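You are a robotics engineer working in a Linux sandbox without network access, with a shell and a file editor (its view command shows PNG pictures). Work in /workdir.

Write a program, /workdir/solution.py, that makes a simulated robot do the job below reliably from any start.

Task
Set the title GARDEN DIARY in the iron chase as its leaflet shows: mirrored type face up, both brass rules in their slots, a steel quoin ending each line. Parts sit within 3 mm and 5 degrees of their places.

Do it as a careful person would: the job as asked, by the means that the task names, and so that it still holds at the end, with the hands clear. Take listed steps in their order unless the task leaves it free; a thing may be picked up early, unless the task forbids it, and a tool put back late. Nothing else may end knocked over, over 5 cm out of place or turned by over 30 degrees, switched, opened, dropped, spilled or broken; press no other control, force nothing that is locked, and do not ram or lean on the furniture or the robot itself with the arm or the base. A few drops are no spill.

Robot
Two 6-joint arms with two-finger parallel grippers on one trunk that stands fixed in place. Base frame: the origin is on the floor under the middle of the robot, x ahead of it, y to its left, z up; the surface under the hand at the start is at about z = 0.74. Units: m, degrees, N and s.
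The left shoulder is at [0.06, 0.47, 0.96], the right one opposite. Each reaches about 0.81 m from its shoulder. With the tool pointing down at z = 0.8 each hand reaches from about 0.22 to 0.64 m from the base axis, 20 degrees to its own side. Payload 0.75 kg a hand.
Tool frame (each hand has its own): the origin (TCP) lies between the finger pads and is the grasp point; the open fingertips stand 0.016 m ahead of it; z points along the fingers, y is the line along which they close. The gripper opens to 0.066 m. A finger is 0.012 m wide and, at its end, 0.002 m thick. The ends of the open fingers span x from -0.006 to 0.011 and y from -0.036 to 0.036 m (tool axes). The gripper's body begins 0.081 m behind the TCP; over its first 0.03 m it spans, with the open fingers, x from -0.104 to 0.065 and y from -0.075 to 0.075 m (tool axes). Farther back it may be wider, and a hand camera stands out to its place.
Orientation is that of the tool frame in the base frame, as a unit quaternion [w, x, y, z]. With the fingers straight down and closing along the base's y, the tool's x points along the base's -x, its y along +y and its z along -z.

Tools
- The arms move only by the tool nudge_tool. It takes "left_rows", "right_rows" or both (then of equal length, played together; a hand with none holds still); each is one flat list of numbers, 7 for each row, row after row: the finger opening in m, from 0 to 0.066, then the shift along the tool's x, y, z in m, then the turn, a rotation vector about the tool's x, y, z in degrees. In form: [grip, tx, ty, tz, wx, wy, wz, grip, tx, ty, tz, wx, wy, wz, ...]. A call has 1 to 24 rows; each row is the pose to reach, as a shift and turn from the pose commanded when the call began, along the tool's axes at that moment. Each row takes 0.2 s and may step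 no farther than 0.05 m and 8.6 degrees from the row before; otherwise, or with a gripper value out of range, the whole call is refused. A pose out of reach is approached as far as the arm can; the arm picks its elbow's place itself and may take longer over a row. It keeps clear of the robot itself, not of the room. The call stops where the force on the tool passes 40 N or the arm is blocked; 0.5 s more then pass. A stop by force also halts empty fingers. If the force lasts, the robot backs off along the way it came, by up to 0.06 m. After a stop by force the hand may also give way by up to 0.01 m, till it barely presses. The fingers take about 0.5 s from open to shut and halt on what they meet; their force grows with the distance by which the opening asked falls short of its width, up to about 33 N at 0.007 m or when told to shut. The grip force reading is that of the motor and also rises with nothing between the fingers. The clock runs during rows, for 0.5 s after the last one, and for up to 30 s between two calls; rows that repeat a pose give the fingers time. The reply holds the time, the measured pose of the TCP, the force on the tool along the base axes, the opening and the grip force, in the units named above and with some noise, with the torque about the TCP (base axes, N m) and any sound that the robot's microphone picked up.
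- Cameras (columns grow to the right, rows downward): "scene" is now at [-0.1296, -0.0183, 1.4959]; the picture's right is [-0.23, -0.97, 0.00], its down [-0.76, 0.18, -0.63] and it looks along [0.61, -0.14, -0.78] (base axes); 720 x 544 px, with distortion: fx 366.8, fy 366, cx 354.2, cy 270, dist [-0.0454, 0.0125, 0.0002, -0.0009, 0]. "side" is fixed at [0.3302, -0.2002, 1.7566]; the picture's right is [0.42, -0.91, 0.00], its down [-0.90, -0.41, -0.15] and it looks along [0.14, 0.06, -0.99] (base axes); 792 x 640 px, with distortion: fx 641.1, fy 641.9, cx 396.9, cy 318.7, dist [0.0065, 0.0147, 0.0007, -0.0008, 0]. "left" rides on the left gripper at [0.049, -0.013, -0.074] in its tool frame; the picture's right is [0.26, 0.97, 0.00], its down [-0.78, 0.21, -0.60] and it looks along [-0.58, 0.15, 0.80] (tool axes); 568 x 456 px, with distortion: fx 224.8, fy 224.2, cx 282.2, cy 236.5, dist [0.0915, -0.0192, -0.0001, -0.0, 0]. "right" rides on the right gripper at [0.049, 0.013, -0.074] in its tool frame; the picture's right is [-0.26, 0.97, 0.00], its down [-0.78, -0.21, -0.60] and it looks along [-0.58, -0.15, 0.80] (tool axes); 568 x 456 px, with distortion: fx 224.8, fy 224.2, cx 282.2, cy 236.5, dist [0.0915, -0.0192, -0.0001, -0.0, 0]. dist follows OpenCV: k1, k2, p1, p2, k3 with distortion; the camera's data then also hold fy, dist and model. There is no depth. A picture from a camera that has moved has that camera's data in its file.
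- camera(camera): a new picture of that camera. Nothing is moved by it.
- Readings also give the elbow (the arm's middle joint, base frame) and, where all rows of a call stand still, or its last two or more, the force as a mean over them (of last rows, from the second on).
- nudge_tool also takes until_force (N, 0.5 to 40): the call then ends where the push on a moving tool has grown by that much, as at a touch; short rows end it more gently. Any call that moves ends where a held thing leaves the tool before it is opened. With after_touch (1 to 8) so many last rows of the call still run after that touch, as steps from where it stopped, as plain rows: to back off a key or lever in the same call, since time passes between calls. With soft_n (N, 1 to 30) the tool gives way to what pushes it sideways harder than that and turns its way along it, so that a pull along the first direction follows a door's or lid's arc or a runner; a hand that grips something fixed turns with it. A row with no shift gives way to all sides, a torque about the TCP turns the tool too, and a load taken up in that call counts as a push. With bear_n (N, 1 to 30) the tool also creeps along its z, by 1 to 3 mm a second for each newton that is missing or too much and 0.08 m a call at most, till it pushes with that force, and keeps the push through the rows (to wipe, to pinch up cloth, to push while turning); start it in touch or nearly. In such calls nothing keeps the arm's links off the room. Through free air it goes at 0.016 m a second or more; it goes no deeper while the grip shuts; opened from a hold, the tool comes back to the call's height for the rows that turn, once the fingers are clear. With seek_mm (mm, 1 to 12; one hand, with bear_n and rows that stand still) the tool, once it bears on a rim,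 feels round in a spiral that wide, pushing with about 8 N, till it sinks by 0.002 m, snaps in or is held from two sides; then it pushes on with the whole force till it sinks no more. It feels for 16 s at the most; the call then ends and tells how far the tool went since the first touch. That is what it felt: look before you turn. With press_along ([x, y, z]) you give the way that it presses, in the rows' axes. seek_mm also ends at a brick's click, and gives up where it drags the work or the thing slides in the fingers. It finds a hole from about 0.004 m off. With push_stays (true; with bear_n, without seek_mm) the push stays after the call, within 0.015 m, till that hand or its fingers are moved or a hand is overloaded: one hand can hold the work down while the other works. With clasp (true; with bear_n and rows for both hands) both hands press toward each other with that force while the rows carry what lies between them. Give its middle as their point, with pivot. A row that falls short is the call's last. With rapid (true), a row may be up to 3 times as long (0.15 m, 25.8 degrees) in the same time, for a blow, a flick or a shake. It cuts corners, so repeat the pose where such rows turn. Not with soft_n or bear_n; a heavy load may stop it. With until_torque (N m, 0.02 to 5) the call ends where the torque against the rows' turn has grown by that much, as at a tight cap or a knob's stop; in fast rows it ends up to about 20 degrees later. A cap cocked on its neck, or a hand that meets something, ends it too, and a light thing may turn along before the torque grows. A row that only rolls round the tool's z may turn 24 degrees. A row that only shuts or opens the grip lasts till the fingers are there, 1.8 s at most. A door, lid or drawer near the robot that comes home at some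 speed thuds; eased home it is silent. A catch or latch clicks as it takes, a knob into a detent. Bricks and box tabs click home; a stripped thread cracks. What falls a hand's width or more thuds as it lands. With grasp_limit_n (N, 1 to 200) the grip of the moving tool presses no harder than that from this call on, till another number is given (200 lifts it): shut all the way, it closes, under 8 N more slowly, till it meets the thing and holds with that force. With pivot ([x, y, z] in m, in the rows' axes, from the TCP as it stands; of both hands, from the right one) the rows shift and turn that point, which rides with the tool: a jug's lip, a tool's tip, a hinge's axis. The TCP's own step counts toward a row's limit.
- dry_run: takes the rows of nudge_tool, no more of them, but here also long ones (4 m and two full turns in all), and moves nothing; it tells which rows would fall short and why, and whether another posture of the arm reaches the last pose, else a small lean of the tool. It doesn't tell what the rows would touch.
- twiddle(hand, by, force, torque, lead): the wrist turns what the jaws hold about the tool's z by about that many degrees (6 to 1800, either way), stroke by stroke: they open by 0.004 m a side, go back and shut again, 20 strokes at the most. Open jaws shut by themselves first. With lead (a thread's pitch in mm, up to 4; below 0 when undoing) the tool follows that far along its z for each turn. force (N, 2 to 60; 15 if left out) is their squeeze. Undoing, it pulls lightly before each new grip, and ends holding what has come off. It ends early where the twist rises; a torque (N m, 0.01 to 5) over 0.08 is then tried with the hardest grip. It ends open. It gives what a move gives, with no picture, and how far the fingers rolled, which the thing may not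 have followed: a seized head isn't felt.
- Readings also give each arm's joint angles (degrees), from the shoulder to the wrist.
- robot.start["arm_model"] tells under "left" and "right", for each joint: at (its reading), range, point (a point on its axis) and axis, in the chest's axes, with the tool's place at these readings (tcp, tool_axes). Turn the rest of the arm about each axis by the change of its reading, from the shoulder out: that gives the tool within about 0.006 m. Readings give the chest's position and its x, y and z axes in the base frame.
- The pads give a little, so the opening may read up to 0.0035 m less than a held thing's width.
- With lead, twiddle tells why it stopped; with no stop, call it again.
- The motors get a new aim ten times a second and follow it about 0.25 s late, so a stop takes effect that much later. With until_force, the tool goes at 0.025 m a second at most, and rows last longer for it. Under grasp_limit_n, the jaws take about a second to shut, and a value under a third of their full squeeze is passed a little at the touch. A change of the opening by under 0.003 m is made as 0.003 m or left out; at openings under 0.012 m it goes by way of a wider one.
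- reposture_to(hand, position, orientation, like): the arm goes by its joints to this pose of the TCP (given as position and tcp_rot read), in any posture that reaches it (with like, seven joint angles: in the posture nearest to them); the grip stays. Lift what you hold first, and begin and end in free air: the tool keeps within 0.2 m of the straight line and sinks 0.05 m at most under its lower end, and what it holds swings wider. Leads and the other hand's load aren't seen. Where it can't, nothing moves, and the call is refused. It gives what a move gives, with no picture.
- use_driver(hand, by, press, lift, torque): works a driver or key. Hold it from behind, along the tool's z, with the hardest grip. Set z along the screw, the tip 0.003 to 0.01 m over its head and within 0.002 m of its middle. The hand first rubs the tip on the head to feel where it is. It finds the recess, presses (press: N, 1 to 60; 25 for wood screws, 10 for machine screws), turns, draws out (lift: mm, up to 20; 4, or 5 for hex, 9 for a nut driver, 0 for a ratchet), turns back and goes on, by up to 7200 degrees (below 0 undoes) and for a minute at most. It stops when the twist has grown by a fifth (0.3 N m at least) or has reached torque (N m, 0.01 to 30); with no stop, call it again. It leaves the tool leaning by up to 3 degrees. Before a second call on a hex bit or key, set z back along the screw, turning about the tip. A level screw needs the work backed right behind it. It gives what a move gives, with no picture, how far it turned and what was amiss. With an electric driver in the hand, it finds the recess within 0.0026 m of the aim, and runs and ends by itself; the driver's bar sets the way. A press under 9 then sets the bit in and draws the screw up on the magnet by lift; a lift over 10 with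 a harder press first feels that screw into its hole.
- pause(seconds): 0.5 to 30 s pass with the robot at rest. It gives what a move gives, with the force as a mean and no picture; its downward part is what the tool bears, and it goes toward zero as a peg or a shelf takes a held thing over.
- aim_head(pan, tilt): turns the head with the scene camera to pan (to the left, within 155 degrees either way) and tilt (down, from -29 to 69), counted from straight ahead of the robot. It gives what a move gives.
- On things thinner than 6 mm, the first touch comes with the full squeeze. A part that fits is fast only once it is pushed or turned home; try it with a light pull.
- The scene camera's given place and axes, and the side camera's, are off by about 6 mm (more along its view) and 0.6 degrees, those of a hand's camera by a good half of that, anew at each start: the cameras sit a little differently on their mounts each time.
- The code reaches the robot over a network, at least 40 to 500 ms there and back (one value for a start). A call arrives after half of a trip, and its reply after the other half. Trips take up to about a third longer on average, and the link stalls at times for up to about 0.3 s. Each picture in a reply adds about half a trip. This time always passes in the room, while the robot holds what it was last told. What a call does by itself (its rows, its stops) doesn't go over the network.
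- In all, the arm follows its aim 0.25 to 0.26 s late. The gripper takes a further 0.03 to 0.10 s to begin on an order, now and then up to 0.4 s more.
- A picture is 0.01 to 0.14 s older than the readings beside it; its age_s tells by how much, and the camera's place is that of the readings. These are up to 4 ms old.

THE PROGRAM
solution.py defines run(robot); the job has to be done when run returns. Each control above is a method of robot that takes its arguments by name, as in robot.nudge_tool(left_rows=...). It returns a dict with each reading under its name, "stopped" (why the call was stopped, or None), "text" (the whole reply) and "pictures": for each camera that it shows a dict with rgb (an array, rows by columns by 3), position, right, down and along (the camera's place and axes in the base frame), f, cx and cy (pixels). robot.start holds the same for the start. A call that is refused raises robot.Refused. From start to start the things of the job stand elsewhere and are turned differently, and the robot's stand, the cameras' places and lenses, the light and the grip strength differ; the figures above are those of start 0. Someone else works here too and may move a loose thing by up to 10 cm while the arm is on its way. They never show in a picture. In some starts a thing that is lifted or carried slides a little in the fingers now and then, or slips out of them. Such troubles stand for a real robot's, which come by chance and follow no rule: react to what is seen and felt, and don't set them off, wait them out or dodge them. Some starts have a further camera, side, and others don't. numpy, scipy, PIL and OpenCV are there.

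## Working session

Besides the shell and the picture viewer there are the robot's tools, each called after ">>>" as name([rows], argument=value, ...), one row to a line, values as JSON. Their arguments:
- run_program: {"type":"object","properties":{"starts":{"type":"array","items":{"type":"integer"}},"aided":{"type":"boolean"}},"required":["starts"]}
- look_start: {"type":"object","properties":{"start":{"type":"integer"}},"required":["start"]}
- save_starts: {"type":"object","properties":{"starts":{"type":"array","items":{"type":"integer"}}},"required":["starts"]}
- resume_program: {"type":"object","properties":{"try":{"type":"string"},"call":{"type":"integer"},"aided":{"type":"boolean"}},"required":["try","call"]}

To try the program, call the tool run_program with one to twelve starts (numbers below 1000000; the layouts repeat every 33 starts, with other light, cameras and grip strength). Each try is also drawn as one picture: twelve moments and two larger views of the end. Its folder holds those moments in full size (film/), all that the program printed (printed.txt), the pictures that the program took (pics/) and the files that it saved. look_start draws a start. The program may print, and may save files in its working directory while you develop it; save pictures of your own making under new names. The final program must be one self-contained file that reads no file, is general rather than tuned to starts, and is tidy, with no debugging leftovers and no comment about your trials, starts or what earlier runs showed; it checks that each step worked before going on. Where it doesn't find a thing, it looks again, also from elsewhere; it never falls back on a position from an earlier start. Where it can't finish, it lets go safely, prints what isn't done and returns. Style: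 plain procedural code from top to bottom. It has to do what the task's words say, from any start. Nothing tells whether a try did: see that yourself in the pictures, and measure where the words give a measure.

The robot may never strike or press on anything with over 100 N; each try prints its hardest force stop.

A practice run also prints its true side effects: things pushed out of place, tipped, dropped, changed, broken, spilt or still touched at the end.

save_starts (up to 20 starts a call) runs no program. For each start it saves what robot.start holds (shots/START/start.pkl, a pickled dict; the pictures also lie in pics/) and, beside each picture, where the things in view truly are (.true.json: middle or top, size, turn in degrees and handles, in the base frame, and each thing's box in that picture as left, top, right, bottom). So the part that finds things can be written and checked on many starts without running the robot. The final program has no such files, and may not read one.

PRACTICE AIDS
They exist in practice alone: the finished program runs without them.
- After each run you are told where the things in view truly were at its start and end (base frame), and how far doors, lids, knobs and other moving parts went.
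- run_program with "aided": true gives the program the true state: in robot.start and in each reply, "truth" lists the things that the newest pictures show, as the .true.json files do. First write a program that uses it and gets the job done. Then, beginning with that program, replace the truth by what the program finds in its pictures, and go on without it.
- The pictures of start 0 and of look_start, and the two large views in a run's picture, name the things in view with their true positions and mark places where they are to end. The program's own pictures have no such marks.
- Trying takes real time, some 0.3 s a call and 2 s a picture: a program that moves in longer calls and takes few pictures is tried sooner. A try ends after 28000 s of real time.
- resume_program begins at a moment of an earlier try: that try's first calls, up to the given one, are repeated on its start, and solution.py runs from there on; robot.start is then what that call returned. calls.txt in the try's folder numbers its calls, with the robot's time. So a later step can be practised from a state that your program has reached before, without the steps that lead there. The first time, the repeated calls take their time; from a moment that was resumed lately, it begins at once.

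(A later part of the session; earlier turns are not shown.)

```bash
cd /workdir && cat src/60_handling.py src/65_righting.py src/70_chase.py
```

```text
# ---------------------------------------------------------------- taking parts up and putting them down

def grip(kind, quarters=0, lean=0.0):
    """The tool's pose in the frame of a part that it holds: so many quarter turns round it, the camera's side leant down."""
    if kind == "fallen rule":   # low down, and off its middle to leave room for the other hand
        return spin("z", 90 * quarters) @ shift(-0.016, 0, 0.001) @ DOWN @ spin("y", -lean) @ shift(*-PINCH)
    back = 0.7 * max(0.0, 0.0095 - SIZE[kind][0] / 2) * (quarters % 2 == 0)
    return shift(-back, 0, min(GRIP_HEIGHT, SIZE[kind][2] - 0.0074)) @ spin("z", 90 * quarters) @ DOWN @ spin("y", -lean) @ shift(*-PINCH)


def width_held(kind, hold):
    return np.abs(hold[:3, 1]) @ SIZE[kind]


def outline(half, spacing=0.006):
    """Points round a rectangle of the given half sizes."""
    corners = np.array([[1, 1, 0], [-1, 1, 0], [-1, -1, 0], [1, -1, 0]]) * [*half[:2], 0]
    return np.vstack([np.linspace(a, b, int(np.linalg.norm(b - a) / spacing) + 2) for a, b in zip(corners, np.roll(corners, 1, 0))])


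def clearance(points, T, half):
    """The least distance of points from a rectangle, seen from above; negative if one lies inside."""
    beyond = np.abs((points[:, :2] - T[:2, 3]) @ T[:2, :2]) - np.asarray(half)[:2]
    return np.min(np.linalg.norm(np.maximum(beyond, 0), axis=1) + np.minimum(beyond.max(1), 0), initial=1.0)


def footprints(*but):
    """The loose parts as rectangles."""
    return [(part["T"], np.array(SIZE[part["kind"]]) / 2) for part in WORLD["loose"] if not any(part is other for other in but)]


def hand_room(T, opening, things):
    """How far the open fingers and the camera at the pose T stay from rectangles that are as high as type."""
    edges = np.vstack([np.linspace(FINGER_END[a], FINGER_END[b], 6) for a, b in ((1, 0), (3, 4), (1, 3))])
    points = apply(T, np.vstack([CAMERA_BROW, *(finger_points(edges, side, opening) for side in (-1, 1))]))
    points = points[points[:, 2] < TABLE + 0.034]
    return min((clearance(points, *rectangle) for rectangle in things), default=1.0)


def room_beside(parts, T, opening):
    return hand_room(T, opening, footprints(*parts) + [(WORLD["chase"], OUTER)])


def easiest_grasp(parts, ignoring=()):
    """The easiest way for either hand to take one of these parts, or None.

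    The plain grasp is the one in which parts are set. Others come in leant or askew, and the jaws turn the part straight."""
    ways = [(-100, "right", number, 0, 0, 0, 1) for number in range(len(parts))]
    for number, part in enumerate(parts):
        short = part["kind"] not in RULES
        ways += [(abs(lean) + 2.5 * abs(skew) + 8 * (quarters % 2) - 20 * spare + 35 * (hand == "left"),
                  hand, number, quarters, lean, skew, spare)
                 for hand in HANDS for quarters in range(0, 4, 2 - short) for lean in (0, 10, -10, 20, -20, 30, -30, 40, 45)
                 for skew in (0, 12, -12, 24, -24)[:1 + 4 * short] for spare in (1, -1.5) if lean >= 0 or part["kind"] != "fallen rule"]
    for cost, hand, number, quarters, lean, skew, spare in sorted(ways):
        part = parts[number]
        hold = grip(part["kind"], quarters, lean)
        T = part["T"] @ spin("z", skew) @ hold
        if reachable(hand, T, spare) and reachable(hand, lifted(T), spare):
            span = width_held(part["kind"], spin("z", skew) @ hold)
            for opening in (span + 0.018, span + 0.011):
                if room_beside([part, *ignoring], T, opening) > 0.003:
                    return dict(hand=hand, part=part, hold=hold, T=T, opening=opening, plain=cost == -100)
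    return None


def take(hand, part, T, hold):
    """Lowers the open hand round a part and shuts it. Returns the grip as it truly is, or None if the hand stays empty."""
    opening = ARMS[hand]["opening"]
    T = shift(z=max(0, ground_at(T[:3, 3])[0] - 0.001 - apply(T, PINCH)[2])) @ T
    if not (move(hand, shift(z=0.024) @ T) and settle(hand, T, 0.002)):
        return None
    truly = inverse(T @ inverse(hold)) @ tool_pose(hand)
    if not shut_on(hand, part["kind"], hold):
        move(hand, opening=opening)
        return None
    forget(part)
    return centred(truly, hold)


def pick(grasp):
    """Takes a part after a last look at it; if it is not there as known, notes what is. Returns the grip, or None."""
    hand, part, hold, T, opening = (grasp[key] for key in ("hand", "part", "hold", "T", "opening"))
    kind, from_part = part["kind"], inverse(part["T"]) @ T
    for rise in np.array([1, 2]) * HOVER + HOVER * (kind in RULES):
        hover = shift(*0.025 * (kind in RULES) * T[:2, 0], rise) @ T
        if not travel(hand, hover if reachable(hand, hover) else shift(z=HOVER) @ T, opening):
            return None
        view = look(hand)
        if seen := [(other, view["T"] @ fit["T"]) for other, fit in parts_in(view, kinds_with(family(kind)), near=part)]:
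            break
    else:
        WORLD["missed"].append(part)
    fresh = note_part(*seen[0]) if seen else None
    forget(part)
    if fresh is None or fresh["kind"] != kind:
        note_parts_in(view, family(kind))
        return None
    T = fresh["T"] @ from_part
    if abs(wrap(yaw_of(fresh["T"]) - yaw_of(part["T"]))) > 10 or not reachable(hand, T, -2) or room_beside([fresh], T, opening) < 0.001:
        return None
    return take(hand, fresh, T, hold)


def centred(truly, hold):
    """A grip once the jaws have shut: they leave the part its errors along and round the line between them only."""
    miss = twist(inverse(hold) @ truly)
    return hold @ untwist(miss * [1, 0, 1, 0, 1, 0])


def laden(hand):
    return ARMS[hand]["opening"] == 0 and ARMS[hand]["gap"] > 0.004


def holds(hand, kind, hold):
    return -0.0045 < ARMS[hand]["gap"] - width_held(kind, hold) < 0.002


def shut_on(hand, kind, hold):
    """Shuts the fingers. Returns whether they hold the part."""
    move(hand, opening=0)
    ARMS[hand]["load"] = kind, hold
    return holds(hand, kind, hold)


def free_spot(hand, kind, hold, takings, shunned):
    """A pose on the bare table where a hand can put a part down and the right hand can take it in one of these grips, or None."""
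    half = np.array(SIZE[kind][:2]) / 2 + (0, 0.016)
    things = footprints() + [(WORLD["chase"], OUTER)] + [(tray, np.array(TRAY) / 2) for tray in WORLD["trays"].values()]
    things += [(T, (0.02, 0.02)) for T in shunned]
    for taking in takings:
        spots = []
        for x, y, yaw in itertools.product(np.arange(0.26, 0.46, 0.015), np.arange(-0.45, 0.2, 0.015), range(-180, 180, 30)):
            T = flat(x, y, TABLE, yaw)
            reaches = [from_shoulder(h, apply(T @ g, (0, 0, -0.2)))[0] for h, g in ((hand, hold), ("right", taking))]
            if max(reaches) < 0.58:
                points = apply(T, outline(half, 0.015))
                room = min(points[:, 0].min() - TABLE_EDGE, *(clearance(points, *thing) for thing in things))
                spots.append((max(*reaches, 0.5) - 3 * min(room, 0.025) + 1e-5 * abs(yaw), room, x, y, yaw))
        for _, room, x, y, yaw in sorted(spots):
            T = flat(x, y, TABLE, yaw)
            if (room > 0.006 and reachable(hand, shift(-0.008) @ T @ hold, 2) and reachable("right", shift(-0.008) @ T @ taking, 4)
                    and all(room_beside([], T @ way, width_held(kind, way) + 0.016) > 0.005 for way in (hold, taking))):
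                return T
    return None


def put_down(hand, kind, hold, takings=()):
    """Stands a held part on a free spot of the table and lets go of it there. Returns it, or None if it has slipped out.

    Unless other grips are named, the right hand is to take it next, as nearly in the plain grip as there is room for."""
    takings = takings or [grip(kind, 0, lean) for lean in (0, 10, 20, 30) if lean == 0 or hand == "left"]
    tried = []
    while laden(hand):
        spot = free_spot(hand, kind, hold, takings, tried) if len(tried) < 5 else None
        if spot is None:
            raise Trouble("there is no free spot on the table")
        tried.append(spot)
        T = spot @ hold
        lowered = travel(hand, shift(z=0.03) @ T) and laden(hand) and move(hand, shift(z=-0.006) @ T, stride=0.008)
        if lowered and laden(hand) and tool_pose(hand)[2, 3] < T[2, 3] + 0.009:
            here = tool_pose(hand)
            move(hand, here, opening=ARMS[hand]["gap"] + 0.017)
            move(hand, lifted(here), stride=0.02)
            return note_part(kind, upright(here @ inverse(hold)))
    return None
# ---------------------------------------------------------------- righting a part that has slipped out of the fingers and tumbled

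def ribbed_side(hand, hold):
    """Along which side of its y a held fallen rule has its ribs, as 1 or -1; a fine line, dark or bright, runs beside them."""
    face = grid(np.sign(hold[0, 3]) * np.arange(0.028, 0.068, 0.001), np.linspace(-0.01125, 0.01125, 91), SIZE["fallen rule"][2])
    here, lead = tool_pose(hand), 0
    for roll in (0, 20, -20):
        move(hand, shift(z=0.04) @ here @ spin("x", roll))
        view = look(hand)
        pixels = project(view, apply(inverse(hold @ ARMS[hand]["mount"]), face))
        light = cv2.blur(brightness(sample(view["image"], pixels)), (13, 1))
        middle, beside = light[4:-4], np.array([light[:-8], light[8:]])
        lines = np.maximum(beside.min(0) - middle, middle - beside.max(0))
        lead += lines[-12:].max(0).mean() - lines[:12].max(0).mean()
    return 1 if lead > 0 else -1


def meeting(grips):
    """The pose of a rule in the air at which both hands hold it most easily in these grips, each from its own side, or None."""
    choices = []
    for x, y, yaw, roll in itertools.product((0.36, 0.41, 0.46), (-0.05, 0, 0.05), range(-180, 180, 20), (45, -45)):
        T = flat(x, y, TABLE + 0.13, yaw) @ spin("x", roll)
        right, left = (T @ grips[hand] for hand in HANDS)
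        if max(right[2, 2], left[2, 2]) < 0 and right[1, 2] - left[1, 2] > 0.7 and all(
                reachable(hand, T @ grips[hand] @ shift(z=back), 2) for hand in HANDS for back in (0, -0.05)):
            wrists = np.degrees([posture(hand, T @ grips[hand])[4:] for hand in HANDS])
            choices.append((min(*wrists[:, 0], *190 - np.abs(wrists[:, 1])) - abs(wrap(yaw, 180)) / 2, T))
    return max(choices, key=lambda choice: choice[0])[1] if choices else None


def hand_over(giver, hold):
    """Passes a rule that one hand holds by its top and foot to the other, which takes it by its sides.

    Returns the hand that had it last and its grip, which is None if the rule has slipped out."""
    taker = HANDS[1 - HANDS.index(giver)]
    move(giver, lifted(tool_pose(giver)), stride=0.02)
    hold = shift(z=SIZE["rule"][2] / 2) @ spin("x", 90 * ribbed_side(giver, hold)) @ shift(z=-SIZE["rule"][1] / 2) @ hold
    taking = spin("z", 180 * (hold[0, 3] < 0)) @ shift(-0.016, 0, -0.004) @ grip("rule", 0, 20)
    T = meeting({giver: hold, taker: taking})
    if T is None:
        raise Trouble("a fallen rule could not be stood up")
    for _ in range(3):
        if not (holds(giver, "rule", hold) and travel(giver, T @ hold)):
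            continue
        WORLD["working"] = taker
        rule = tool_pose(giver) @ inverse(hold)
        waiting = rule @ taking @ shift(z=-0.05)
        if travel(taker, waiting, 0.034) and holds(giver, "rule", hold) and move(taker, rule @ taking, stride=0.008, dwell=1):
            truly = centred(inverse(rule) @ tool_pose(taker), taking)
            if shut_on(taker, "rule", taking):
                move(giver, opening=0.04)
                move(giver, tool_pose(giver) @ shift(z=-0.05), stride=0.015)
                WORLD["working"] = giver
                return taker, truly
        move(taker, opening=0.034)
        move(taker, waiting, stride=0.015)
    if holds(giver, "rule", hold):
        raise Trouble("a fallen rule could not be stood up")
    return giver, None


def ridged(hold):
    """Whether the quoin in the right hand has its ridged face up; the ridges' edges are 2 mm apart."""
    across = np.arange(-0.012, 0.012, 0.0002)
    face, window = grid(np.arange(-0.006, 0.006, 0.0004), across, SIZE["quoin"][2]), np.hanning(len(across))
    here = shift(z=0.01) @ lifted(tool_pose("right"))
    for lean in (0, 15, -15):
        if not (move("right", here, here @ spin("y", lean)) and holds("right", "quoin", hold)):
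            break
        view = look("right")
        light = brightness(sample(view["image"], project(view, apply(inverse(hold @ ARMS["right"]["mount"]), face)))).mean(1)
        if 2 * abs(np.average((light - light.mean()) * np.exp(2j * np.pi * across / 0.002), weights=window)) > 0.005:
            return True
    return False


def roll_over(kind, hold):
    """Turns the block in the right hand onto its next face: takes it anew leant one way and lets go of it leant the other."""
    leant = grip(kind, 0, 44)
    part = put_down("right", kind, hold, [leant])
    if part is None or not travel("right", shift(z=HOVER) @ part["T"] @ leant, SIZE[kind][1] + 0.018):
        return
    if take("right", part, part["T"] @ leant, leant) is not None:
        put_down("right", kind, shift(z=GRIP_HEIGHT - apply(leant, PINCH)[2]) @ grip(kind, 0, -31))
# ---------------------------------------------------------------- the chase

@functools.cache
def places(spread=True):
    """The parts in the leaflet's order, as (kind, pose in the chase). A line is spread evenly, or pushed up to its start."""
    parts = [("rule", shift(0, side * np.mean(SLOT), BED)) for side in (1, -1)]
    for line, y in zip(LINES, np.array([1, -1]) * np.mean(CHANNEL)):
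        widths = np.array([WIDTHS[kind] for kind in line])
        gap = spread * (2 * INNER[0] - widths.sum()) / (len(line) + 1)
        parts += [(kind, shift(x, y, BED)) for kind, x in zip(line, INNER[0] - np.cumsum(widths + gap) + widths / 2)]
    return sorted(parts, key=lambda part: {"rule": 1, "quoin": 2}.get(part[0], 0))


def set_parts_model(but=None):
    return [box for index, T in WORLD["set"].items() if index != but for box in placed(part_model(places()[index][0]), T)]


def measure_chase(view, held=(), expected=False):
    """Measures the chase in a hand's picture, near where it was last seen. Returns whether it is there.

    Its long edges agree also after a shift along them, so a share of the edges across it has to agree too.
    Less has to agree where it is expected, because it has only just been seen or touched."""
    last = WORLD["chase"]
    guess = flat(*last[:3, 3], yaw_of(last))
    fit = fit_model(view, inverse(view["T"]) @ guess, chase_model(), (0.006, 0.006, 0.002, 0.008, 0.008, 0.06), (10, 5, 2),
                    set_parts_model() + placed(held, inverse(guess)), spacing=0.003)
    ends = np.abs(fit["directions"][:, 1]) > 0.9
    least_share, least_count, least_ends = (0.33, 35, 0.15) if expected else (0.42, 55, 0.36)
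    if fit["share"] < least_share or fit["count"] < least_count or (ends.sum() >= 10 and share_of(fit, ends) < least_ends):
        return False
    WORLD["chase"] = view["T"] @ fit["T"]
    return True


def find_chase(held=()):
    """Looks for the chase with the right hand's camera, from farther off each time; held is a model in the tool's frame."""
    for distance, aside in ((0.22, 0), (0.27, 40), (0.3, -40), (0.34, 80), (0.34, -80)):
        last = WORLD["chase"]
        T = viewpoint("right", last[:3, 3], from_shoulder("right", last[:3, 3])[1] + aside, 0, distance)
        if T is None or not travel("right", T):
            continue
        view = look("right")
        xs, ys = (np.arange(-0.26, 0.26, 0.005) + middle for middle in last[:2, 3])
        matches = scan(view, "chase", xs, ys, TABLE + FRAME, 0.25)[:5]
        guesses = [flat(x, y, TABLE, yaw_of(last) + wrap(yaw - yaw_of(last), 180)) for _, _, x, y, yaw in matches]
        for guess in [last, *guesses, last @ shift(0.012), last @ shift(-0.012)]:
            WORLD["chase"] = guess
            if all(measure_chase(view, placed(held, tool_pose("right"))) for _ in range(2)):
                return
        WORLD["chase"] = last
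    raise Trouble("the chase was not found")


def workable(chase, spare):
    """Whether the right hand reaches every place of the chase at this pose."""
    return all(reachable("right", chase @ places()[i][1] @ grip(places()[i][0]), spare) for i in (0, 6, 13, 14, 15, 16))


def working_place():
    """The nearest pose to which the chase slides freely and where it is well in the right hand's reach, or None."""
    chase = WORLD["chase"]
    things = footprints() + [(tray, np.array(TRAY) / 2) for tray in WORLD["trays"].values()]
    rim, choices = apply(chase, outline(OUTER, 0.012)), []
    for x in np.arange(0.33, 0.52, 0.01):
        for y in np.arange(-0.26, -0.04, 0.01):
            way = np.array([x, y, chase[2, 3]]) - chase[:3, 3]
            swept = np.vstack([rim + share * way for share in np.linspace(0.15, 1, 8)])
            room = min(swept[:, 0].min() - TABLE_EDGE, *(clearance(swept, *thing) for thing in things))
            reach = from_shoulder("right", (x, y))[0]
            choices.append((np.linalg.norm(way) + 2 * max(reach - 0.47, 0) + 8 * max(0.012 - room, 0), *way))
    moved = (shift(*way) @ chase for _, *way in sorted(choices))
    return next((T for T in moved if workable(T, 3)), None)


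def handles(way):
    """Reachable poses for pinching the chase's rim and drawing it that way, as (pose of the tool, opening)."""
    chase, ahead = WORLD["chase"], way / np.linalg.norm(way)
    rims = [(flat((INNER[0] + OUTER[0]) / 2, side * np.mean(CHANNEL), BED, 90), OUTER[0] - INNER[0]) for side in (-1, 1)]
    rims += [(flat(x, (CHANNEL[1] + OUTER[1]) / 2, BED), OUTER[1] - CHANNEL[1]) for x in np.arange(-0.06, 0.061, 0.015)]
    things = footprints() + [(chase @ T, np.array(SIZE[places()[index][0]]) / 2) for index, T in WORLD["set"].items()]
    choices = []
    for rim, width in [(chase @ spin("z", half) @ rim, width) for half in (0, 180) for rim, width in rims]:
        lever = rim[:3, 3] - chase[:3, 3]
        askew = abs(np.cross(lever, ahead)[2]) + max(0, -lever @ ahead) + 0.06 * abs(rim[:3, 0] @ ahead)
        choices += [(askew + 0.003 * lean, *rim[:3, 3], yaw_of(rim), width + 0.016, lean) for lean in (0, 8, 16, 24, 32)]
    for _, x, y, z, along, opening, lean in sorted(choices):
        bearing = from_shoulder("right", (x, y))[1]
        for yaw in sorted(along + np.array([0, 180]), key=lambda yaw: abs(wrap(yaw - bearing))):
            T = flat(x, y, z, bearing) @ spin("y", -lean) @ spin("z", yaw - bearing) @ DOWN @ shift(*-PINCH)
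            if all(reachable("right", U, 1) for U in (T, lifted(T), shift(*way) @ T)) and hand_room(T, opening, things) > 0.002:
                yield T, opening


def drag(T, way, opening):
    """Pinches the chase's rim at the pose T and slides the chase that way, the fingertips resting on its bed."""
    lead = np.array([0, 0, -0.006])
    if not move("right", shift(*lead) @ T, stride=0.005) or off_by("right", T) > 0.008:
        return
    move("right", opening=0)
    T = tool_pose("right")
    for share in [*np.linspace(0, 1, int(np.linalg.norm(way) / 0.025) + 2)[1:], 1]:
        wanted = shift(*share * way) @ T
        if ARMS["right"]["gap"] < 0.008 or not move("right", shift(*lead) @ wanted, stride=0.008, dwell=1):
            break
        lead = np.clip(lead + 0.8 * (wanted - tool_pose("right"))[:3, 3], (-0.04, -0.04, -0.01), (0.04, 0.04, -0.005))
    here = tool_pose("right")
    WORLD["chase"] = shift(*(here - T)[:2, 3]) @ WORLD["chase"]
    move("right", here)
    move("right", opening=opening - 0.006)


def draw_chase_near():
    """Slides the chase, which has just been measured, over the table till the right hand reaches all of it."""
    for _ in range(7):
        goal = None if workable(WORLD["chase"], 2) else working_place()
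        way = None if goal is None else goal[:3, 3] - WORLD["chase"][:3, 3]
        handle = None if goal is None else next(handles(way), None)
        if handle is None:
            break
        from_chase, opening = inverse(WORLD["chase"]) @ handle[0], handle[1]
        if travel("right", shift(z=0.035) @ handle[0], opening) and measure_chase(look("right"), expected=True):
            drag(WORLD["chase"] @ from_chase, way, opening)
        find_chase()
    if not workable(WORLD["chase"], 0):
        raise Trouble("the chase could not be drawn into reach")
```

```bash
cd /workdir && cat src/80_setting.py src/85_strays.py src/90_run.py
```

```text
# ---------------------------------------------------------------- setting a part in the chase

def measure_held(view, kind, hold):
    """The grip as the right hand's picture shows it; a part may have slid in the fingers. A rule shows too little of itself."""
    if kind == "rule":
        return hold
    seen = inverse(hold @ ARMS["right"]["mount"])
    near, far = (fit_model(view, seen, part_model(kind), leeway, reaches, ground=FURNITURE[0], spacing=0.001) for leeway, reaches in (
        ((0.001, 0.0003, 0.001, 0.004, 0.015, 0.004), (5, 3, 2)), ((0.005, 0.0003, 0.005, 0.004, 0.15, 0.004), (16, 10, 5, 2))))
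    fit = far if far["share"] > near["share"] + 0.08 else near
    return centred(inverse(ARMS["right"]["mount"] @ fit["T"]), hold) if fit["share"] > 0.45 and fit["count"] > 30 else hold


def feel_held(place, hold):
    """The grip on a rule as it is felt: standing for a moment on the frame beside its slot levels it and tells its depth."""
    T = WORLD["chase"] @ shift(0, np.sign(place[1, 3]) * (INNER[1] + OUTER[1]) / 2, FRAME) @ hold
    move("right", shift(z=0.012) @ T)
    move("right", shift(z=-0.01) @ T, stride=0.003, dwell=1)
    return shift(z=min(tool_pose("right")[2, 3] - T[2, 3], 0.002)) @ hold


def shoulder_side(seat):
    return np.sign(apply(inverse(seat), ARMS["right"]["points"][0])[1])


def way_in(index):
    """Poses of a part on its way into its place, from where the hand takes its last look.

    Tilted, one edge dips in and finds the wall, then the part finds its end. A step gives that edge's distance from
    the end and from the wall, its height over the strips (mm), roll and pitch. Where a distance is negative the arm
    gives way, so each step also works a few millimetres off. A rule pivots between the fingertips, so it comes in
    as steeply as the wrist allows, turned so that its end is first at the wall, and is rubbed home to and fro."""
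    kind, place = places(spread=False)[index]
    rule = kind == "rule"
    if rule:
        steps = ((35, 3.5, 22, 10, 4), (10, 7, 4, 20, 12), (10, 6, -1, 20, 12), (10, -5, -7, 20, 12), (10, -3, -9, 10, 12),
                 (10, -1, -13, 0, 11), (-8, -1, -11, 0, 7), (-8, -2, -9, 0, 0), (12, -2, -9, 0, 0), (-10, -2, -9, 0, 0),
                 (-8, 0, -14, 0, 0), (9, 0, -14, 0, 0), (-7, 0, -14, 0, 0), (1, 0, -11, 0, 0))
    elif kind == "quoin":
        steps = ((8, 3.5, 22, 7, 0), (8, 3.5, 4, 7, 0), (-3, 3.5, 4, 7, 0), (-3, 3.5, -5, 7, 0), (-3, -4, -6, 7, 0),
                 (-2, -3, -8, 3, 0), (0, 0, -8, 0, 0), (6, 0, -8, 0, 0), (4, 0, -13, 0, 0))
    else:
        steps = ((8, 3.5, 22, 7, 0), (8, 3.5, 4, 7, 0), (8, 3.5, -5, 7, 0), (8, -4, -6, 7, 0), (7, -3, -8, 3, 0),
                 (6, 0, -8, 0, 0), (-2.5, 0, -8, 0, 0), (-1.5, 0, -13, 0, 0))
    seat = WORLD["chase"] @ place
    near = shoulder_side(seat)
    for side, share in ((near, 1), (near, 0.8), (near, 0.65), (near, 0.5), (-near, 1), (near, 0.4)):
        corner = np.array(SIZE[kind]) * (0.5, 0.5 * side, 0)
        way = [seat @ shift(*corner + (-end / 1000, -side * wall / 1000, STRIP - BED + height / 1000))
               @ spin("z", 0.1 * rule * side * share * roll) @ spin("x", -side * share * roll) @ spin("y", share * pitch)
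               @ shift(*-corner) for end, wall, height, roll, pitch in steps]
        if not rule or passable("right", [lifted(way[0] @ grip(kind)), *way @ grip(kind)]):
            break
    return way


def let_go(kind):
    here = tool_pose("right")
    move("right", here, opening=SIZE[kind][1] + 0.009)
    move("right", shift(z=0.04) @ here, stride=0.01)


def insert(index, hold):
    """Sets the part that the right hand holds and lets go of it. Returns whether it went home."""
    kind, place = places()[index]
    just_found = False
    for _ in range(6):
        if not (travel("right", way_in(index)[0] @ hold) and holds("right", kind, hold)):
            return False
        view = look("right")
        hold = measure_held(view, kind, hold)
        held = placed(part_model(kind), inverse(hold))
        just_found = not (measure_chase(view, placed(held, tool_pose("right")), just_found) or just_found)
        if just_found:
            find_chase(held)
        if not workable(WORLD["chase"], -2):
            return False
        if just_found:
            continue
        if kind == "rule":
            hold = feel_held(place, hold)
        first, *rest = (T @ hold for T in way_in(index)[1:])
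        if not (holds("right", kind, hold) and settle("right", first, 0.0015) and holds("right", kind, hold)):
            continue
        move("right", *rest, stride=0.002, dwell=1)
        along, _, height = (inverse(WORLD["chase"] @ place) @ tool_pose("right") @ inverse(hold))[:3, 3]
        if height < 0.003 and abs(along) < (0.013 if kind == "rule" else 0.0055) and holds("right", kind, hold):
            let_go(kind)
            return True
    return False


def measure_seat(view, index):
    """A set part's pose in the chase, from a picture in which the chase is measured, or None if it is not seen there."""
    kind, stood = places()[index][0], WORLD["set"][index]
    leeway = (0.002, 0.0004, 0.004, 0.005, 0.06, 0.003) if kind == "rule" else (0.003, 0.002, 0.002, 0.03, 0.03, 0.05)
    fit = fit_model(view, inverse(view["T"]) @ WORLD["chase"] @ stood, part_model(kind), leeway,
                    (8, 4, 2), placed(chase_model() + set_parts_model(index), inverse(stood)), spacing=0.001)
    return inverse(WORLD["chase"]) @ view["T"] @ fit["T"] if fit["share"] > 0.45 and fit["count"] > 30 else None


def strip_covered(view, place):
    """Whether brass lies on the near side of a slot. A rule that has fallen over there has the far edge of a seated one."""
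    seat = inverse(view["T"]) @ WORLD["chase"] @ place
    beside = grid(np.linspace(-0.06, 0.06, 25), [0.008 * np.sign(inverse(seat)[1, 3])], STRIP - BED)
    return np.median(yellowness(sample(view["image"], project(view, apply(seat, beside))))) > 0.5


def seated(index, T):
    kind, place = places()[index]
    corners = np.array(SIZE[kind]) * [[x, y, 1] for x in (-0.5, 0.5) for y in (-0.5, 0.5)]
    off = apply(T, corners) - apply(place, corners)
    return bool((np.abs(off[:, :2]) < (0.005, 0.0025)).all() and off[:, 2].max() < 0.004 and np.ptp(off[:, 2]) < 0.006)


def check_seat(index):
    """Looks at a set part, from other sides if need be, and notes where it stands. Returns whether it is seated.

    A rule is looked at aslant, so that its height shows."""
    kind, place = places()[index]
    side = shoulder_side(WORLD["chase"] @ place)
    slants = [spin("x", roll * side) @ shift(-back, 0, 0.08) for roll, back in ((-22, 0.03), (22, 0.03), (-12, 0.01), (12, 0.01))]
    stations = (WORLD["chase"] @ place @ T @ grip(kind) for T in [shift(z=0.04)] * (kind != "rule") + slants)
    for T in itertools.islice((T for T in stations if reachable("right", T, -1)), 3):
        if off_by("right", T) > 0.01:
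            travel("right", T, OPEN)
        view = look("right")
        seen = measure_seat(view, index) if measure_chase(view, expected=True) else None
        if seen is not None and not (kind == "rule" and strip_covered(view, place)):
            along = min(seen[0, 3], places(spread=False)[index][1][0, 3])
            WORLD["set"][index] = shift(along, *place[1:3, 3]) if seated(index, seen) else seen
            if seated(index, seen):
                return True
    return False


def grip_again(index):
    """Shuts the right hand on a part that stands in the chase. Returns the grip, or None if the hand stays empty.

    A rule's height shows badly in a picture, so it is gripped as low as if it were seated."""
    kind, place = places()[index]
    stood = place if kind == "rule" else WORLD["set"][index]
    from_chase = shift(*stood[:2, 3], max(stood[2, 3], BED)) @ grip(kind)
    for _ in range(3):
        if not travel("right", shift(z=HOVER) @ WORLD["chase"] @ from_chase, SIZE[kind][1] + 0.011):
            continue
        if not measure_chase(look("right"), expected=True):
            find_chase()
        elif settle("right", WORLD["chase"] @ from_chase, 0.002):
            hold = centred(inverse(WORLD["chase"] @ stood) @ tool_pose("right"), grip(kind))
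            if shut_on("right", kind, hold):
                return hold
            let_go(kind)
    return None
# ---------------------------------------------------------------- a part that has slipped out over the chase and lies askew on it

def strangeness(view, xs, ys, z):
    """How unlike the chase and its set parts a picture looks on a level plane of the chase; nan where it can't tell."""
    view = dict(view, T=inverse(WORLD["chase"]) @ view["T"])
    colours, shown = overhead(view, xs, ys, z)
    eye = view["T"][:3, 3]
    directions = grid(xs, ys, z).reshape(-1, 3) - eye
    rough = cast(eye, directions, chase_model() + set_parts_model(), TABLE_COLOUR)[0].reshape(colours.shape)
    light, usual = np.log(colours + 20), np.zeros(colours.shape, np.float32)
    for colour in np.unique(rough[shown], axis=0):
        alike = (rough == colour).all(-1)
        usual[alike] = np.median(light[alike & shown], axis=0)
    miss = light - cv2.GaussianBlur(usual, (0, 0), 0.8)
    miss = np.hypot(miss.mean(2), 5 * miss.std(2))
    miss[(rough[..., None, :] == BRASS).all(-1).any(-1)] = 0   # brass glares
    return np.where(shown, miss, np.nan)


def stray_on_chase(kind):
    """Looks at the chase from several sides. Returns points of its frame that cover a part lying on it, or None."""
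    find_chase()
    xs, ys = (np.arange(-half - 0.08, half + 0.08, 0.001) for half in OUTER)
    middle, maps = WORLD["chase"][:3, 3], [np.zeros((len(ys), len(xs)))]
    for x, y, yaw in ((0.04, 0.04, 0), (0.04, -0.04, 60), (0, 0, 120), (-0.04, 0.04, -60), (-0.04, -0.04, -120), (0, 0, 0)):
        T = viewpoint("right", middle + [x, y, 0.02], from_shoulder("right", middle)[1] + yaw, 0, 0.24)
        if T is not None and travel("right", T, OPEN):
            view = look("right")
            if measure_chase(view, expected=True):
                maps.append(strangeness(view, xs, ys, 0.027))
    strange, points = median_filter(np.nanmedian(maps, axis=0), 9), grid(xs, ys, 0)
    on_chase, on_table = within(np.eye(4), OUTER, points, -0.005), apply(WORLD["chase"], points)
    for T, half in footprints() + [(tray, np.array(TRAY) / 2) for tray in WORLD["trays"].values()]:
        strange[within(T, half, on_table, 0.025) & ~on_chase] = 0
    for T in (other["T"] for other in WORLD["missed"] if other["kind"] == "stray"):
        on_chase &= ~within(T, (0.012, 0.012), on_table)
    smooth = cv2.GaussianBlur(strange * on_chase, (0, 0), 4)
    peak = np.unravel_index(smooth.argmax(), smooth.shape)
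    close_by = np.linalg.norm(points - points[peak], axis=2) < (0.15 if kind == "rule" else 0.028)
    patches = binary_closing(close_by & (strange > min(0.7 * smooth[peak], 0.55)), np.ones((15, 15)))
    patches = label(binary_opening(patches, np.ones((5, 5))))[0]
    return points[patches == patches[peak]] if smooth[peak] > 0.3 and patches[peak] else None


def highest_under(points):
    """The greatest height of the chase and its set parts at these points of its frame."""
    above = np.array([0, 0, 10.0])
    return above[2] * max(0, 1 - cast(above, points.reshape(-1, 3) - above, chase_model() + set_parts_model(), TABLE_COLOUR)[1].min())


def stray_grasps(kind, points):
    """Grasps of a thing on the chase, as (pose of the tool, grip, opening); the deep ones across its narrow side first.

    A rule that shows along an empty slot has dropped into it, and is gripped as if it were set."""
    x, y = np.linalg.eigh(np.cov(points[:, :2].T))[1][:, -1]
    slots = [place for index, (other, place) in enumerate(places()) if kind == other == "rule" and index not in WORLD["set"]]
    choices = [(0, WORLD["chase"] @ slot @ grip(kind), grip(kind), SIZE[kind][1] + 0.011)
               for slot in slots if within(slot, (0.085, 0.012), points).mean() > 0.9]
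    for yaw in np.degrees(np.arctan2(y, x)) + np.arange(0, 360, 15):
        low, high = np.percentile(points @ about("z", yaw), (2, 98), axis=0)
        thing, (length, half, _) = spin("z", yaw) @ shift(*(low + high) / 2), (high - low) / 2
        alongs = np.linspace(-1, 1, 13) * (length - 0.005) if kind == "rule" else [0]
        for along, room in itertools.product(alongs, (0.008, 0.018)) if half < OPEN / 2 - 0.004 else ():
            hold, opening = shift(along) @ grip(kind), min(2 * (max(half, 0.015 * (kind != "rule")) + room), OPEN)
            paths = np.outer((1, -1), np.linspace(0.7 * half, opening / 2 + 0.009, 10)).ravel()
            depth = max(highest_under(apply(thing, grid(along + np.array([-0.009, 0, 0.009]), paths, 0))), 0.009) + 0.003
            choices.append((max(depth, STRIP) + 1.2 * half + 0.25 * abs(along) - 0.3 * room,
                            WORLD["chase"] @ shift(z=depth - GRIP_HEIGHT) @ thing @ hold, hold, opening))
    return (choice[1:] for choice in sorted(choices, key=lambda choice: choice[0]) if reachable("right", choice[1]))


def clear_chase(kind):
    """Tries to lift a part of this kind that lies askew on the chase onto the table. Returns whether one was seen there."""
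    points, ceiling, blocked = stray_on_chase(kind), np.inf, []
    if points is None:
        return False
    for T, hold, opening in stray_grasps(kind, points):
        if T[2, 3] > ceiling or any(apart(T, other) < 0.02 and abs(wrap(yaw_of(inverse(other) @ T), 180)) < 40 for other in blocked):
            continue
        lowered = travel("right", shift(z=0.045) @ T, opening) and move("right", shift(z=0.02) @ T, stride=0.01)
        if not (lowered and settle("right", T, 0.003)):
            blocked.append(T)
            continue
        shut_on("right", kind, hold)
        if laden("right"):
            put_down("right", kind, hold)
            return True
        move("right", shift(z=0.045) @ T, stride=0.01)
        ceiling = T[2, 3] - 0.004   # the fingers have met over it
    WORLD["missed"].append(dict(kind="stray", T=WORLD["chase"] @ shift(*points.mean(0))))
    return True


def look_for_missing(kind, hand):
    """If fewer parts of a kind are known than are still to be set, looks for them round a hand and then on the chase."""
    near = tool_pose(hand)[:3, 3]
    for _ in range(4):
        search(kind, unset(kind), near, 0.25)
        if len(known(kind)) >= unset(kind) or not within(WORLD["chase"], OUTER, near, 0.12) or not clear_chase(kind):
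            return
        near = tool_pose("right")[:3, 3]
# ---------------------------------------------------------------- the job

def unset(kind):
    """How many parts of a kind are still to be set."""
    return sum(other == kind and index not in WORLD["set"] for index, (other, _) in enumerate(places()))


def next_grasp(kind):
    """A grasp of a part of this kind or, where none has room round it, of a part that stands in the way."""
    parts = known(kind)
    grasp = easiest_grasp(parts)
    if grasp is not None or not parts:
        return grasp
    near = [other for other in WORLD["loose"] if other["kind"] != kind and apart(other["T"], parts[0]["T"]) < 0.15]
    for other in sorted(near, key=lambda other: apart(other["T"], parts[0]["T"])):
        grasp = easiest_grasp(parts, [other]) and easiest_grasp([other])
        if grasp is not None:
            return grasp
    return None


def fetch(kind):
    """Brings a part of this kind into the right hand, in the plain grip. Returns that grip."""
    for attempt in range(30):
        search(kind, 1, WORLD["chase"][:3, 3])
        grasp = next_grasp(kind)
        if grasp is None and (attempt > 3 or not known(kind)):
            raise Trouble(f"no {kind} was found within reach")
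        if grasp is None:
            doubtful = known(kind)[0]
            forget(doubtful)
            search(kind, unset(kind), doubtful["T"][:3, 3], 0.25)
            continue
        hand, taken = grasp["hand"], grasp["part"]["kind"]
        hold = pick(grasp)
        if hold is not None and taken == "fallen rule":
            (hand, hold), taken = hand_over(hand, hold), "rule"
        elif hold is not None and grasp["plain"] and family(taken) == kind:
            if taken == kind and (kind != "quoin" or ridged(hold)):
                return hold
            roll_over(taken, hold)
            hold = None
        if hold is not None:
            put_down(hand, taken, hold)
        look_for_missing(family(taken), hand)
    raise Trouble(f"no {kind} could be taken")


def take_out(index):
    """Takes a badly set part out of the chase. Returns the grip on it, or None if it has to be fetched anew.

    A rule is put down on the table, because the camera can't measure it between the fingers."""
    kind, hold = places()[index][0], grip_again(index)
    del WORLD["set"][index]
    if hold is not None and kind != "rule":
        return hold
    if hold is not None:
        put_down("right", kind, hold)
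    look_for_missing(kind, "right")
    return None


def set_part(index, hold=None):
    """Sets one part, which may be in the hand already, and checks it; if it is not seated it is taken out and set anew."""
    kind = places()[index][0]
    for attempt in range(5):
        hold = fetch(kind) if hold is None else hold
        if insert(index, hold):
            WORLD["set"][index] = places(spread=kind == "quoin")[index][1]
            if check_seat(index) or attempt >= 3:
                return
            hold = take_out(index)
        elif laden("right"):
            put_down("right", kind, hold)
            hold = None
            find_chase()
            draw_chase_near()
        else:
            hold = None
            look_for_missing(kind, "right")
    raise Trouble(f"the {kind} did not go in")


def mend(index):
    """Slides and presses a set type to its place; what can't be mended so is taken out and set anew."""
    kind, place = places()[index]
    hold = grip_again(index) if kind in GLYPHS else None
    if hold is not None:
        move("right", WORLD["chase"] @ place @ shift(-0.0015, 0, -0.001) @ hold, stride=0.001, dwell=1)
        let_go(kind)
        WORLD["set"][index] = place
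    elif not check_seat(index):
        set_part(index, take_out(index))


def go_over_work():
    """Looks at all set parts once more and mends those that are off. Returns those that are still not seen seated.

    Setting has pushed the lines up to their starts, so their last types may have to be slid back."""
    off = [index for index, (kind, place) in enumerate(places())
           if not check_seat(index) or (kind in GLYPHS and WORLD["set"][index][0, 3] - place[0, 3] > 0.002)]
    for index in reversed(off):
        mend(index)
    return [index for index in off if not check_seat(index)]


def prepare():
    """Finds the things, calibrates the arms and brings the chase into reach."""
    for hand in HANDS:
        park(hand)
    look_over_table()
    surveys = {hand: survey(hand) for hand in ("left", "right")}
    match_arms(surveys["left"])
    find_chase()
    for hand, views in surveys.items():
        views = [aligned(view) for view in views]
        measure_tray(hand, views)
        for view in views:
            note_parts_in(view)
    draw_chase_near()


def clear_hands():
    """Puts down what a hand still holds, on a free spot or else right under it, and takes both hands away."""
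    for hand, arm in ARMS.items():
        if laden(hand) and arm["load"]:
            kind, hold = arm["load"]
            try:
                put_down(hand, kind, hold)
            except Trouble:
                move(hand, upright(tool_pose(hand) @ inverse(hold)) @ hold, stride=0.008)
        if arm["opening"] == 0:
            move(hand, opening=arm["gap"] + 0.01)
    for hand in HANDS:
        park(hand)


def run(robot):
    WORLD.update(robot=robot, working=None, trays={}, loose=[], missed=[], set={})
    for hand in HANDS:
        set_up_arm(robot.start, hand)
    try:
        prepare()
        for index in range(len(places())):
            set_part(index)
        undone = go_over_work()
    except (Trouble, robot.Refused) as trouble:
        print(f"Stopped before the last check: {trouble}")
        undone = [index for index in range(len(places())) if index not in WORLD["set"]]
    clear_hands()
    if undone:
        print("Not set, or not seen seated:", ", ".join(f"{places()[index][0]} (part {index + 1})" for index in undone))
    else:
        print("All parts are set.")
```

```bash
cd /workdir; cat dev/tail.py; cat dev/embed.py; cat tmp/peek_body.py; cat tmp/both_body.py
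```

```text
# ---- dev logging (not part of the final program)
import pickle as _pk, time as _tm, traceback as _tb, builtins as _bi, copy as _cp
np.set_printoptions(precision=2, suppress=True, linewidth=200)
LOG = []
def _state():
    return dict(arms=_cp.deepcopy(ARMS), world=_cp.deepcopy({k: v for k, v in WORLD.items() if k != 'robot'}))
class _Rec:
    def __init__(s, r): s.r = r; s.start = r.start; s.Refused = r.Refused; s.n = globals().get('_N0', 0)
    def __getattr__(s, k):
        def f(**kw):
            t = _tm.time(); rep = getattr(s.r, k)(**kw); s.n += 1
            LOG.append(dict(k='call', n=s.n, name=k, kw=kw, dt=_tm.time() - t, text=rep.get('text', '')[-1500:], r={a: b for a, b in rep.items() if a not in ('pictures', 'text')}))
            if rep.get('stopped'): print('STOPPED', s.n, rep['stopped'][:110])
            return rep
        return f
_look, _move = look, move
def look(camera):
    v = _look(camera)
    LOG.append(dict(k='view', n=WORLD['robot'].n, v={a: b for a, b in v.items() if a not in ('image', 'open', 'rgb')}, png=cv2.imencode('.png', v['rgb'])[1], **_state()))
    return v
def move(hand, *t, **kw):
    q0 = ARMS[hand]['q'].copy(); ok = _move(hand, *t, **kw); a = ARMS[hand]
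    LOG.append(dict(k='move', n=WORLD['robot'].n, h=hand, q0=q0, q=a['q'].copy(), qa=backward(a, a['aim'], a['q']), goal=posture(hand, t[-1]) if t else q0, T=tool_pose(hand), targets=t, kw=kw, gap=a['gap'], ok=ok))
    return ok
def _slim(x):
    if isinstance(x, dict): return 'view' if 'rgb' in x else {k: _slim(v) for k, v in x.items()}
    if isinstance(x, (list, tuple)): return [_slim(v) for v in x]
    return x
def _spy(name, state=False):
    fn = globals()[name]
    def f(*a, **kw):
        LOG.append(dict(k='in', name=name, n=WORLD['robot'].n, a=_slim(a), **(_state() if state else {})))
        r = fn(*a, **kw)
        LOG.append(dict(k='out', name=name, n=WORLD['robot'].n, a=_slim(a), r=_slim(r), chase=WORLD.get('chase'), cpu=_tm.process_time()))
        return r
    globals()[name] = f
for _n in 'clear_chase stray_on_chase pick put_down insert fetch survey draw_chase_near search set_part go_over_work mend hand_over roll_over'.split():
    if _n in globals(): _spy(_n, True)
for _n in 'feel_held measure_held measure_chase settle calibrate find_chase check_seat measure_seat grip_again ribbed_side ridged'.split():
    if _n in globals(): _spy(_n)
_fit = fit_model
def fit_model(view, guess, model, *a, **kw):
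    r = _fit(view, guess, model, *a, **kw)
    LOG.append(dict(k='fit', n=WORLD['robot'].n, what='chase' if len(model) > 5 else model[-1]['relief'] or '%.0fx%.0f' % tuple(model[0]['half'][:2] * 2000), guess=guess, T=r['T'], share=r['share'], count=r['count']))
    return r
def _wrap(fn):
    def run(robot):
        t0 = _tm.time(); c0 = _tm.process_time(); rec = _Rec(robot)
        try: fn(rec)
        except Exception: print(_tb.format_exc()[-900:])
        finally:
            print('calls', rec.n, 'pics', sum(e['k'] == 'view' for e in LOG), 'real', round(_tm.time() - t0), 'cpu', round(_tm.process_time() - c0))
            _pk.dump(dict(log=LOG, end=_state()), open('log.pkl', 'wb'))
    return run
# usage: embed.py RUN [index|end] -> prints python code that restores ARMS/WORLD state
import sys,pickle,base64,zlib;sys.path.insert(0,'/workdir/dev');from logs import *
L=getlog(sys.argv[1]);w=sys.argv[2] if len(sys.argv)>2 else 'end'
if w=='end': st=L['end']
else: st=[e for e in L['log'] if 'arms' in e and e['n']<=int(w)][-1]
print("_ST=_pk.loads(__import__('zlib').decompress(__import__('base64').b64decode(%r)))"%base64.b64encode(zlib.compress(pickle.dumps(dict(arms=st['arms'],world=st['world'])))))
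def run(robot):
    ARMS.update(_ST['arms']); WORLD.update(_ST['world']); WORLD.update(robot=robot)
    take_readings(robot.start)
    print({k: v for k, v in robot.start.items() if k.startswith('right') and ('gap' in k or 'force' in k)})
    print(tool_pose('right'))
    look('right'); look('scene')
    try: look('side')
    except Exception as e: print('no side')
def run(robot):
    ARMS.update(_ST['arms']); WORLD.update(_ST['world']); WORLD.update(robot=robot)
    try:
        for index in (13, 14):
            for n in range(_TIMES):
                set_part(index)
                if n < _TIMES - 1: take_out(index)
    except Trouble as t: print('TROUBLE', t)
    clear_hands()
```

```bash
cd /workdir && cat dev/edit.py && ls runs 2>/dev/null | tail -5; ls | head -30; cat dev/logs.py; cat dev/sum.py; cat tmp/fs.py | head -30
```

```text
def sub(p,a,b):
    p='/workdir/src/'+p+'.py' if '/' not in p else p
    s=open(p).read();assert s.count(a)==1,(p,a,s.count(a));open(p,'w').write(s.replace(a,b))
def cut(p,a,b,new):
    p='/workdir/src/'+p+'.py' if '/' not in p else p
    s=open(p).read();i=s.index(a);j=s.index(b,i) if b else len(s);open(p,'w').write(s[:i]+new+s[j:])
064_start450
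064_start458
064_start459
065_start459
066_start459
build.sh
dev
pics
runs
shots
solution.py
src
start0
tmp
import pickle,cv2,numpy as np,copy,json,glob
def getlog(run):
    p=glob.glob('/workdir/runs/%s*/log.pkl'%run)[0]
    return pickle.load(open(p,'rb'))
def restore(G,e):
    G['ARMS'].clear();G['ARMS'].update(copy.deepcopy(e['arms']));G['WORLD'].clear();G['WORLD'].update(copy.deepcopy(e['world']));G['WORLD'].setdefault('missed',[])
def view_of(G,e,re=True):
    rgb=cv2.imdecode(e['png'],1);v=dict(e['v'],rgb=rgb,image=rgb.astype(np.float32))
    if v['camera']=='scene' or v['camera']=='side': return dict(v,open=np.ones(rgb.shape[:2],np.uint8))
    return G['aligned'](v)
def truth(s):
    out={}
    for f in glob.glob('/workdir/shots/%d/pics/*.true.json'%(s%33)):
        for t in json.load(open(f))['things']: out[json.dumps(t.get('name'))+str(t.get('centre'))]=t
    return list(out.values())
# sum.py RUN... : one-line-per-event summary of anything that was not nominal
import sys;sys.path.insert(0,'/workdir/dev');from load import *;load(globals(),'99');from logs import *
np.set_printoptions(precision=1)
def tw(T): return twist(T)*np.repeat([1000,180/np.pi],3)
for r in sorted(x for a in sys.argv[1:] for x in glob.glob('/workdir/runs/%s*'%a)):
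    r=os.path.basename(r);L=getlog(r)['log'];out=[];idx=None;tries=0;views=0
    for e in L:
        k,n=e['k'],e['n']
        if k=='call' and e['r'].get('stopped'): out.append('%d STOP(%s)'%(n,e['r']['stopped'].split(': ')[1][:22]))
        if k=='call' and 'short by' in e['text']: out.append('%d short'%n)
        if k=='view': views+=1
        if k=='in' and e['name']=='search': v0=views
        if k=='in' and e['name']=='insert': idx=e['a'][0];tries=0
        if k=='move' and e['kw'].get('stride')==0.002: tries+=1
        if k!='out': continue
        nm=e['name']
        if nm=='insert' and (tries!=1 or not e['r']): out.append('%d ins%d x%d %s'%(n,idx,tries,e['r']))
        if nm=='search' and views>v0: out.append('%d search %s %dv'%(n,e['a'][0],views-v0))
        if nm=='pick' and e['r'] is None: out.append('%d nopick %s'%(n,e['a'][0]['part']['kind']))
        if nm=='settle' and not e['r']: out.append('%d unsettled'%n)
        if nm=='measure_seat' and (e['r'] is None or not seated(e['a'][1],e['r'])): out.append('%d seat%d %s'%(n,e['a'][1],None if e['r'] is None else tw(inverse(places()[e['a'][1]][1])@e['r'])))
        if nm=='find_chase': out.append('%d fc(%.0f,%.0f)'%(n,*e['chase'][:2,3]*1000))
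        if nm=='mend': out.append('%d mend%d'%(n,e['a'][0]))
        if nm=='roll_over': out.append('%d roll_over'%n)
        if nm=='hand_over': out.append('%d hand_over %s'%(n,e['r'] and e['r'][0]))
    print(r,'; '.join(out))
import sys;sys.path.insert(0,'/workdir/dev');from load import *;load(globals(),'99');from logs import *
def pic(run,name):
    d=json.load(open('/workdir/runs/%s/pics/%s.json'%(run,name)));cam=name.split('_')[1];rgb=cv2.imread('/workdir/runs/%s/pics/%s.png'%(run,name))[...,::-1].copy()
    v=dict(d,rgb=rgb,image=rgb.astype(np.float32),camera=cam);arm=ARMS[cam]
    T=camera_pose(v)@inverse(arm['given_mount']);v['q']=backward(arm,T,posture(cam,T));arm['q']=v['q'];v['gap']=OPEN
    return v
if __name__=='__main__':
    L=getlog('064_start459');e=[e for e in L['log'] if e['k']=='in' and e['name']=='set_part' and e['a'][0]==15][0];restore(globals(),e)
    print(json.load(open('/workdir/runs/062_start459/pics/413_right.json')).keys())
    _f=fit_model
    def fit_model(*a,**k):
        r=_f(*a,**k);print('    fit share %.2f count %d'%(r['share'],r['count']));return r
    for n in ('413','415'):
        WORLD['chase']=flat(.427,-.168,TABLE+.002,14.5);WORLD['set'][14]=places()[14][1]
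        v=aligned(pic('062_start459',n+'_right'));print(n,measure_chase(v,expected=True),WORLD['chase'][:3,3]*1000)
        s=measure_seat(v,14);print(None if s is None else twist(inverse(places()[14][1])@s)*np.repeat([1000,57.3],3))
    for r in ('064_start459','064_start458','064_start450','060','061'):
        L=getlog(r)['log']
        for i,e in enumerate(L):
            if e['k']=='out' and e['name']=='measure_seat' and e['a'][1] in (13,14): print(r,e['n'],e['a'][1],'%.2f %d'%(L[i-1]['share'],L[i-1]['count']),end='; ')
        print()
```

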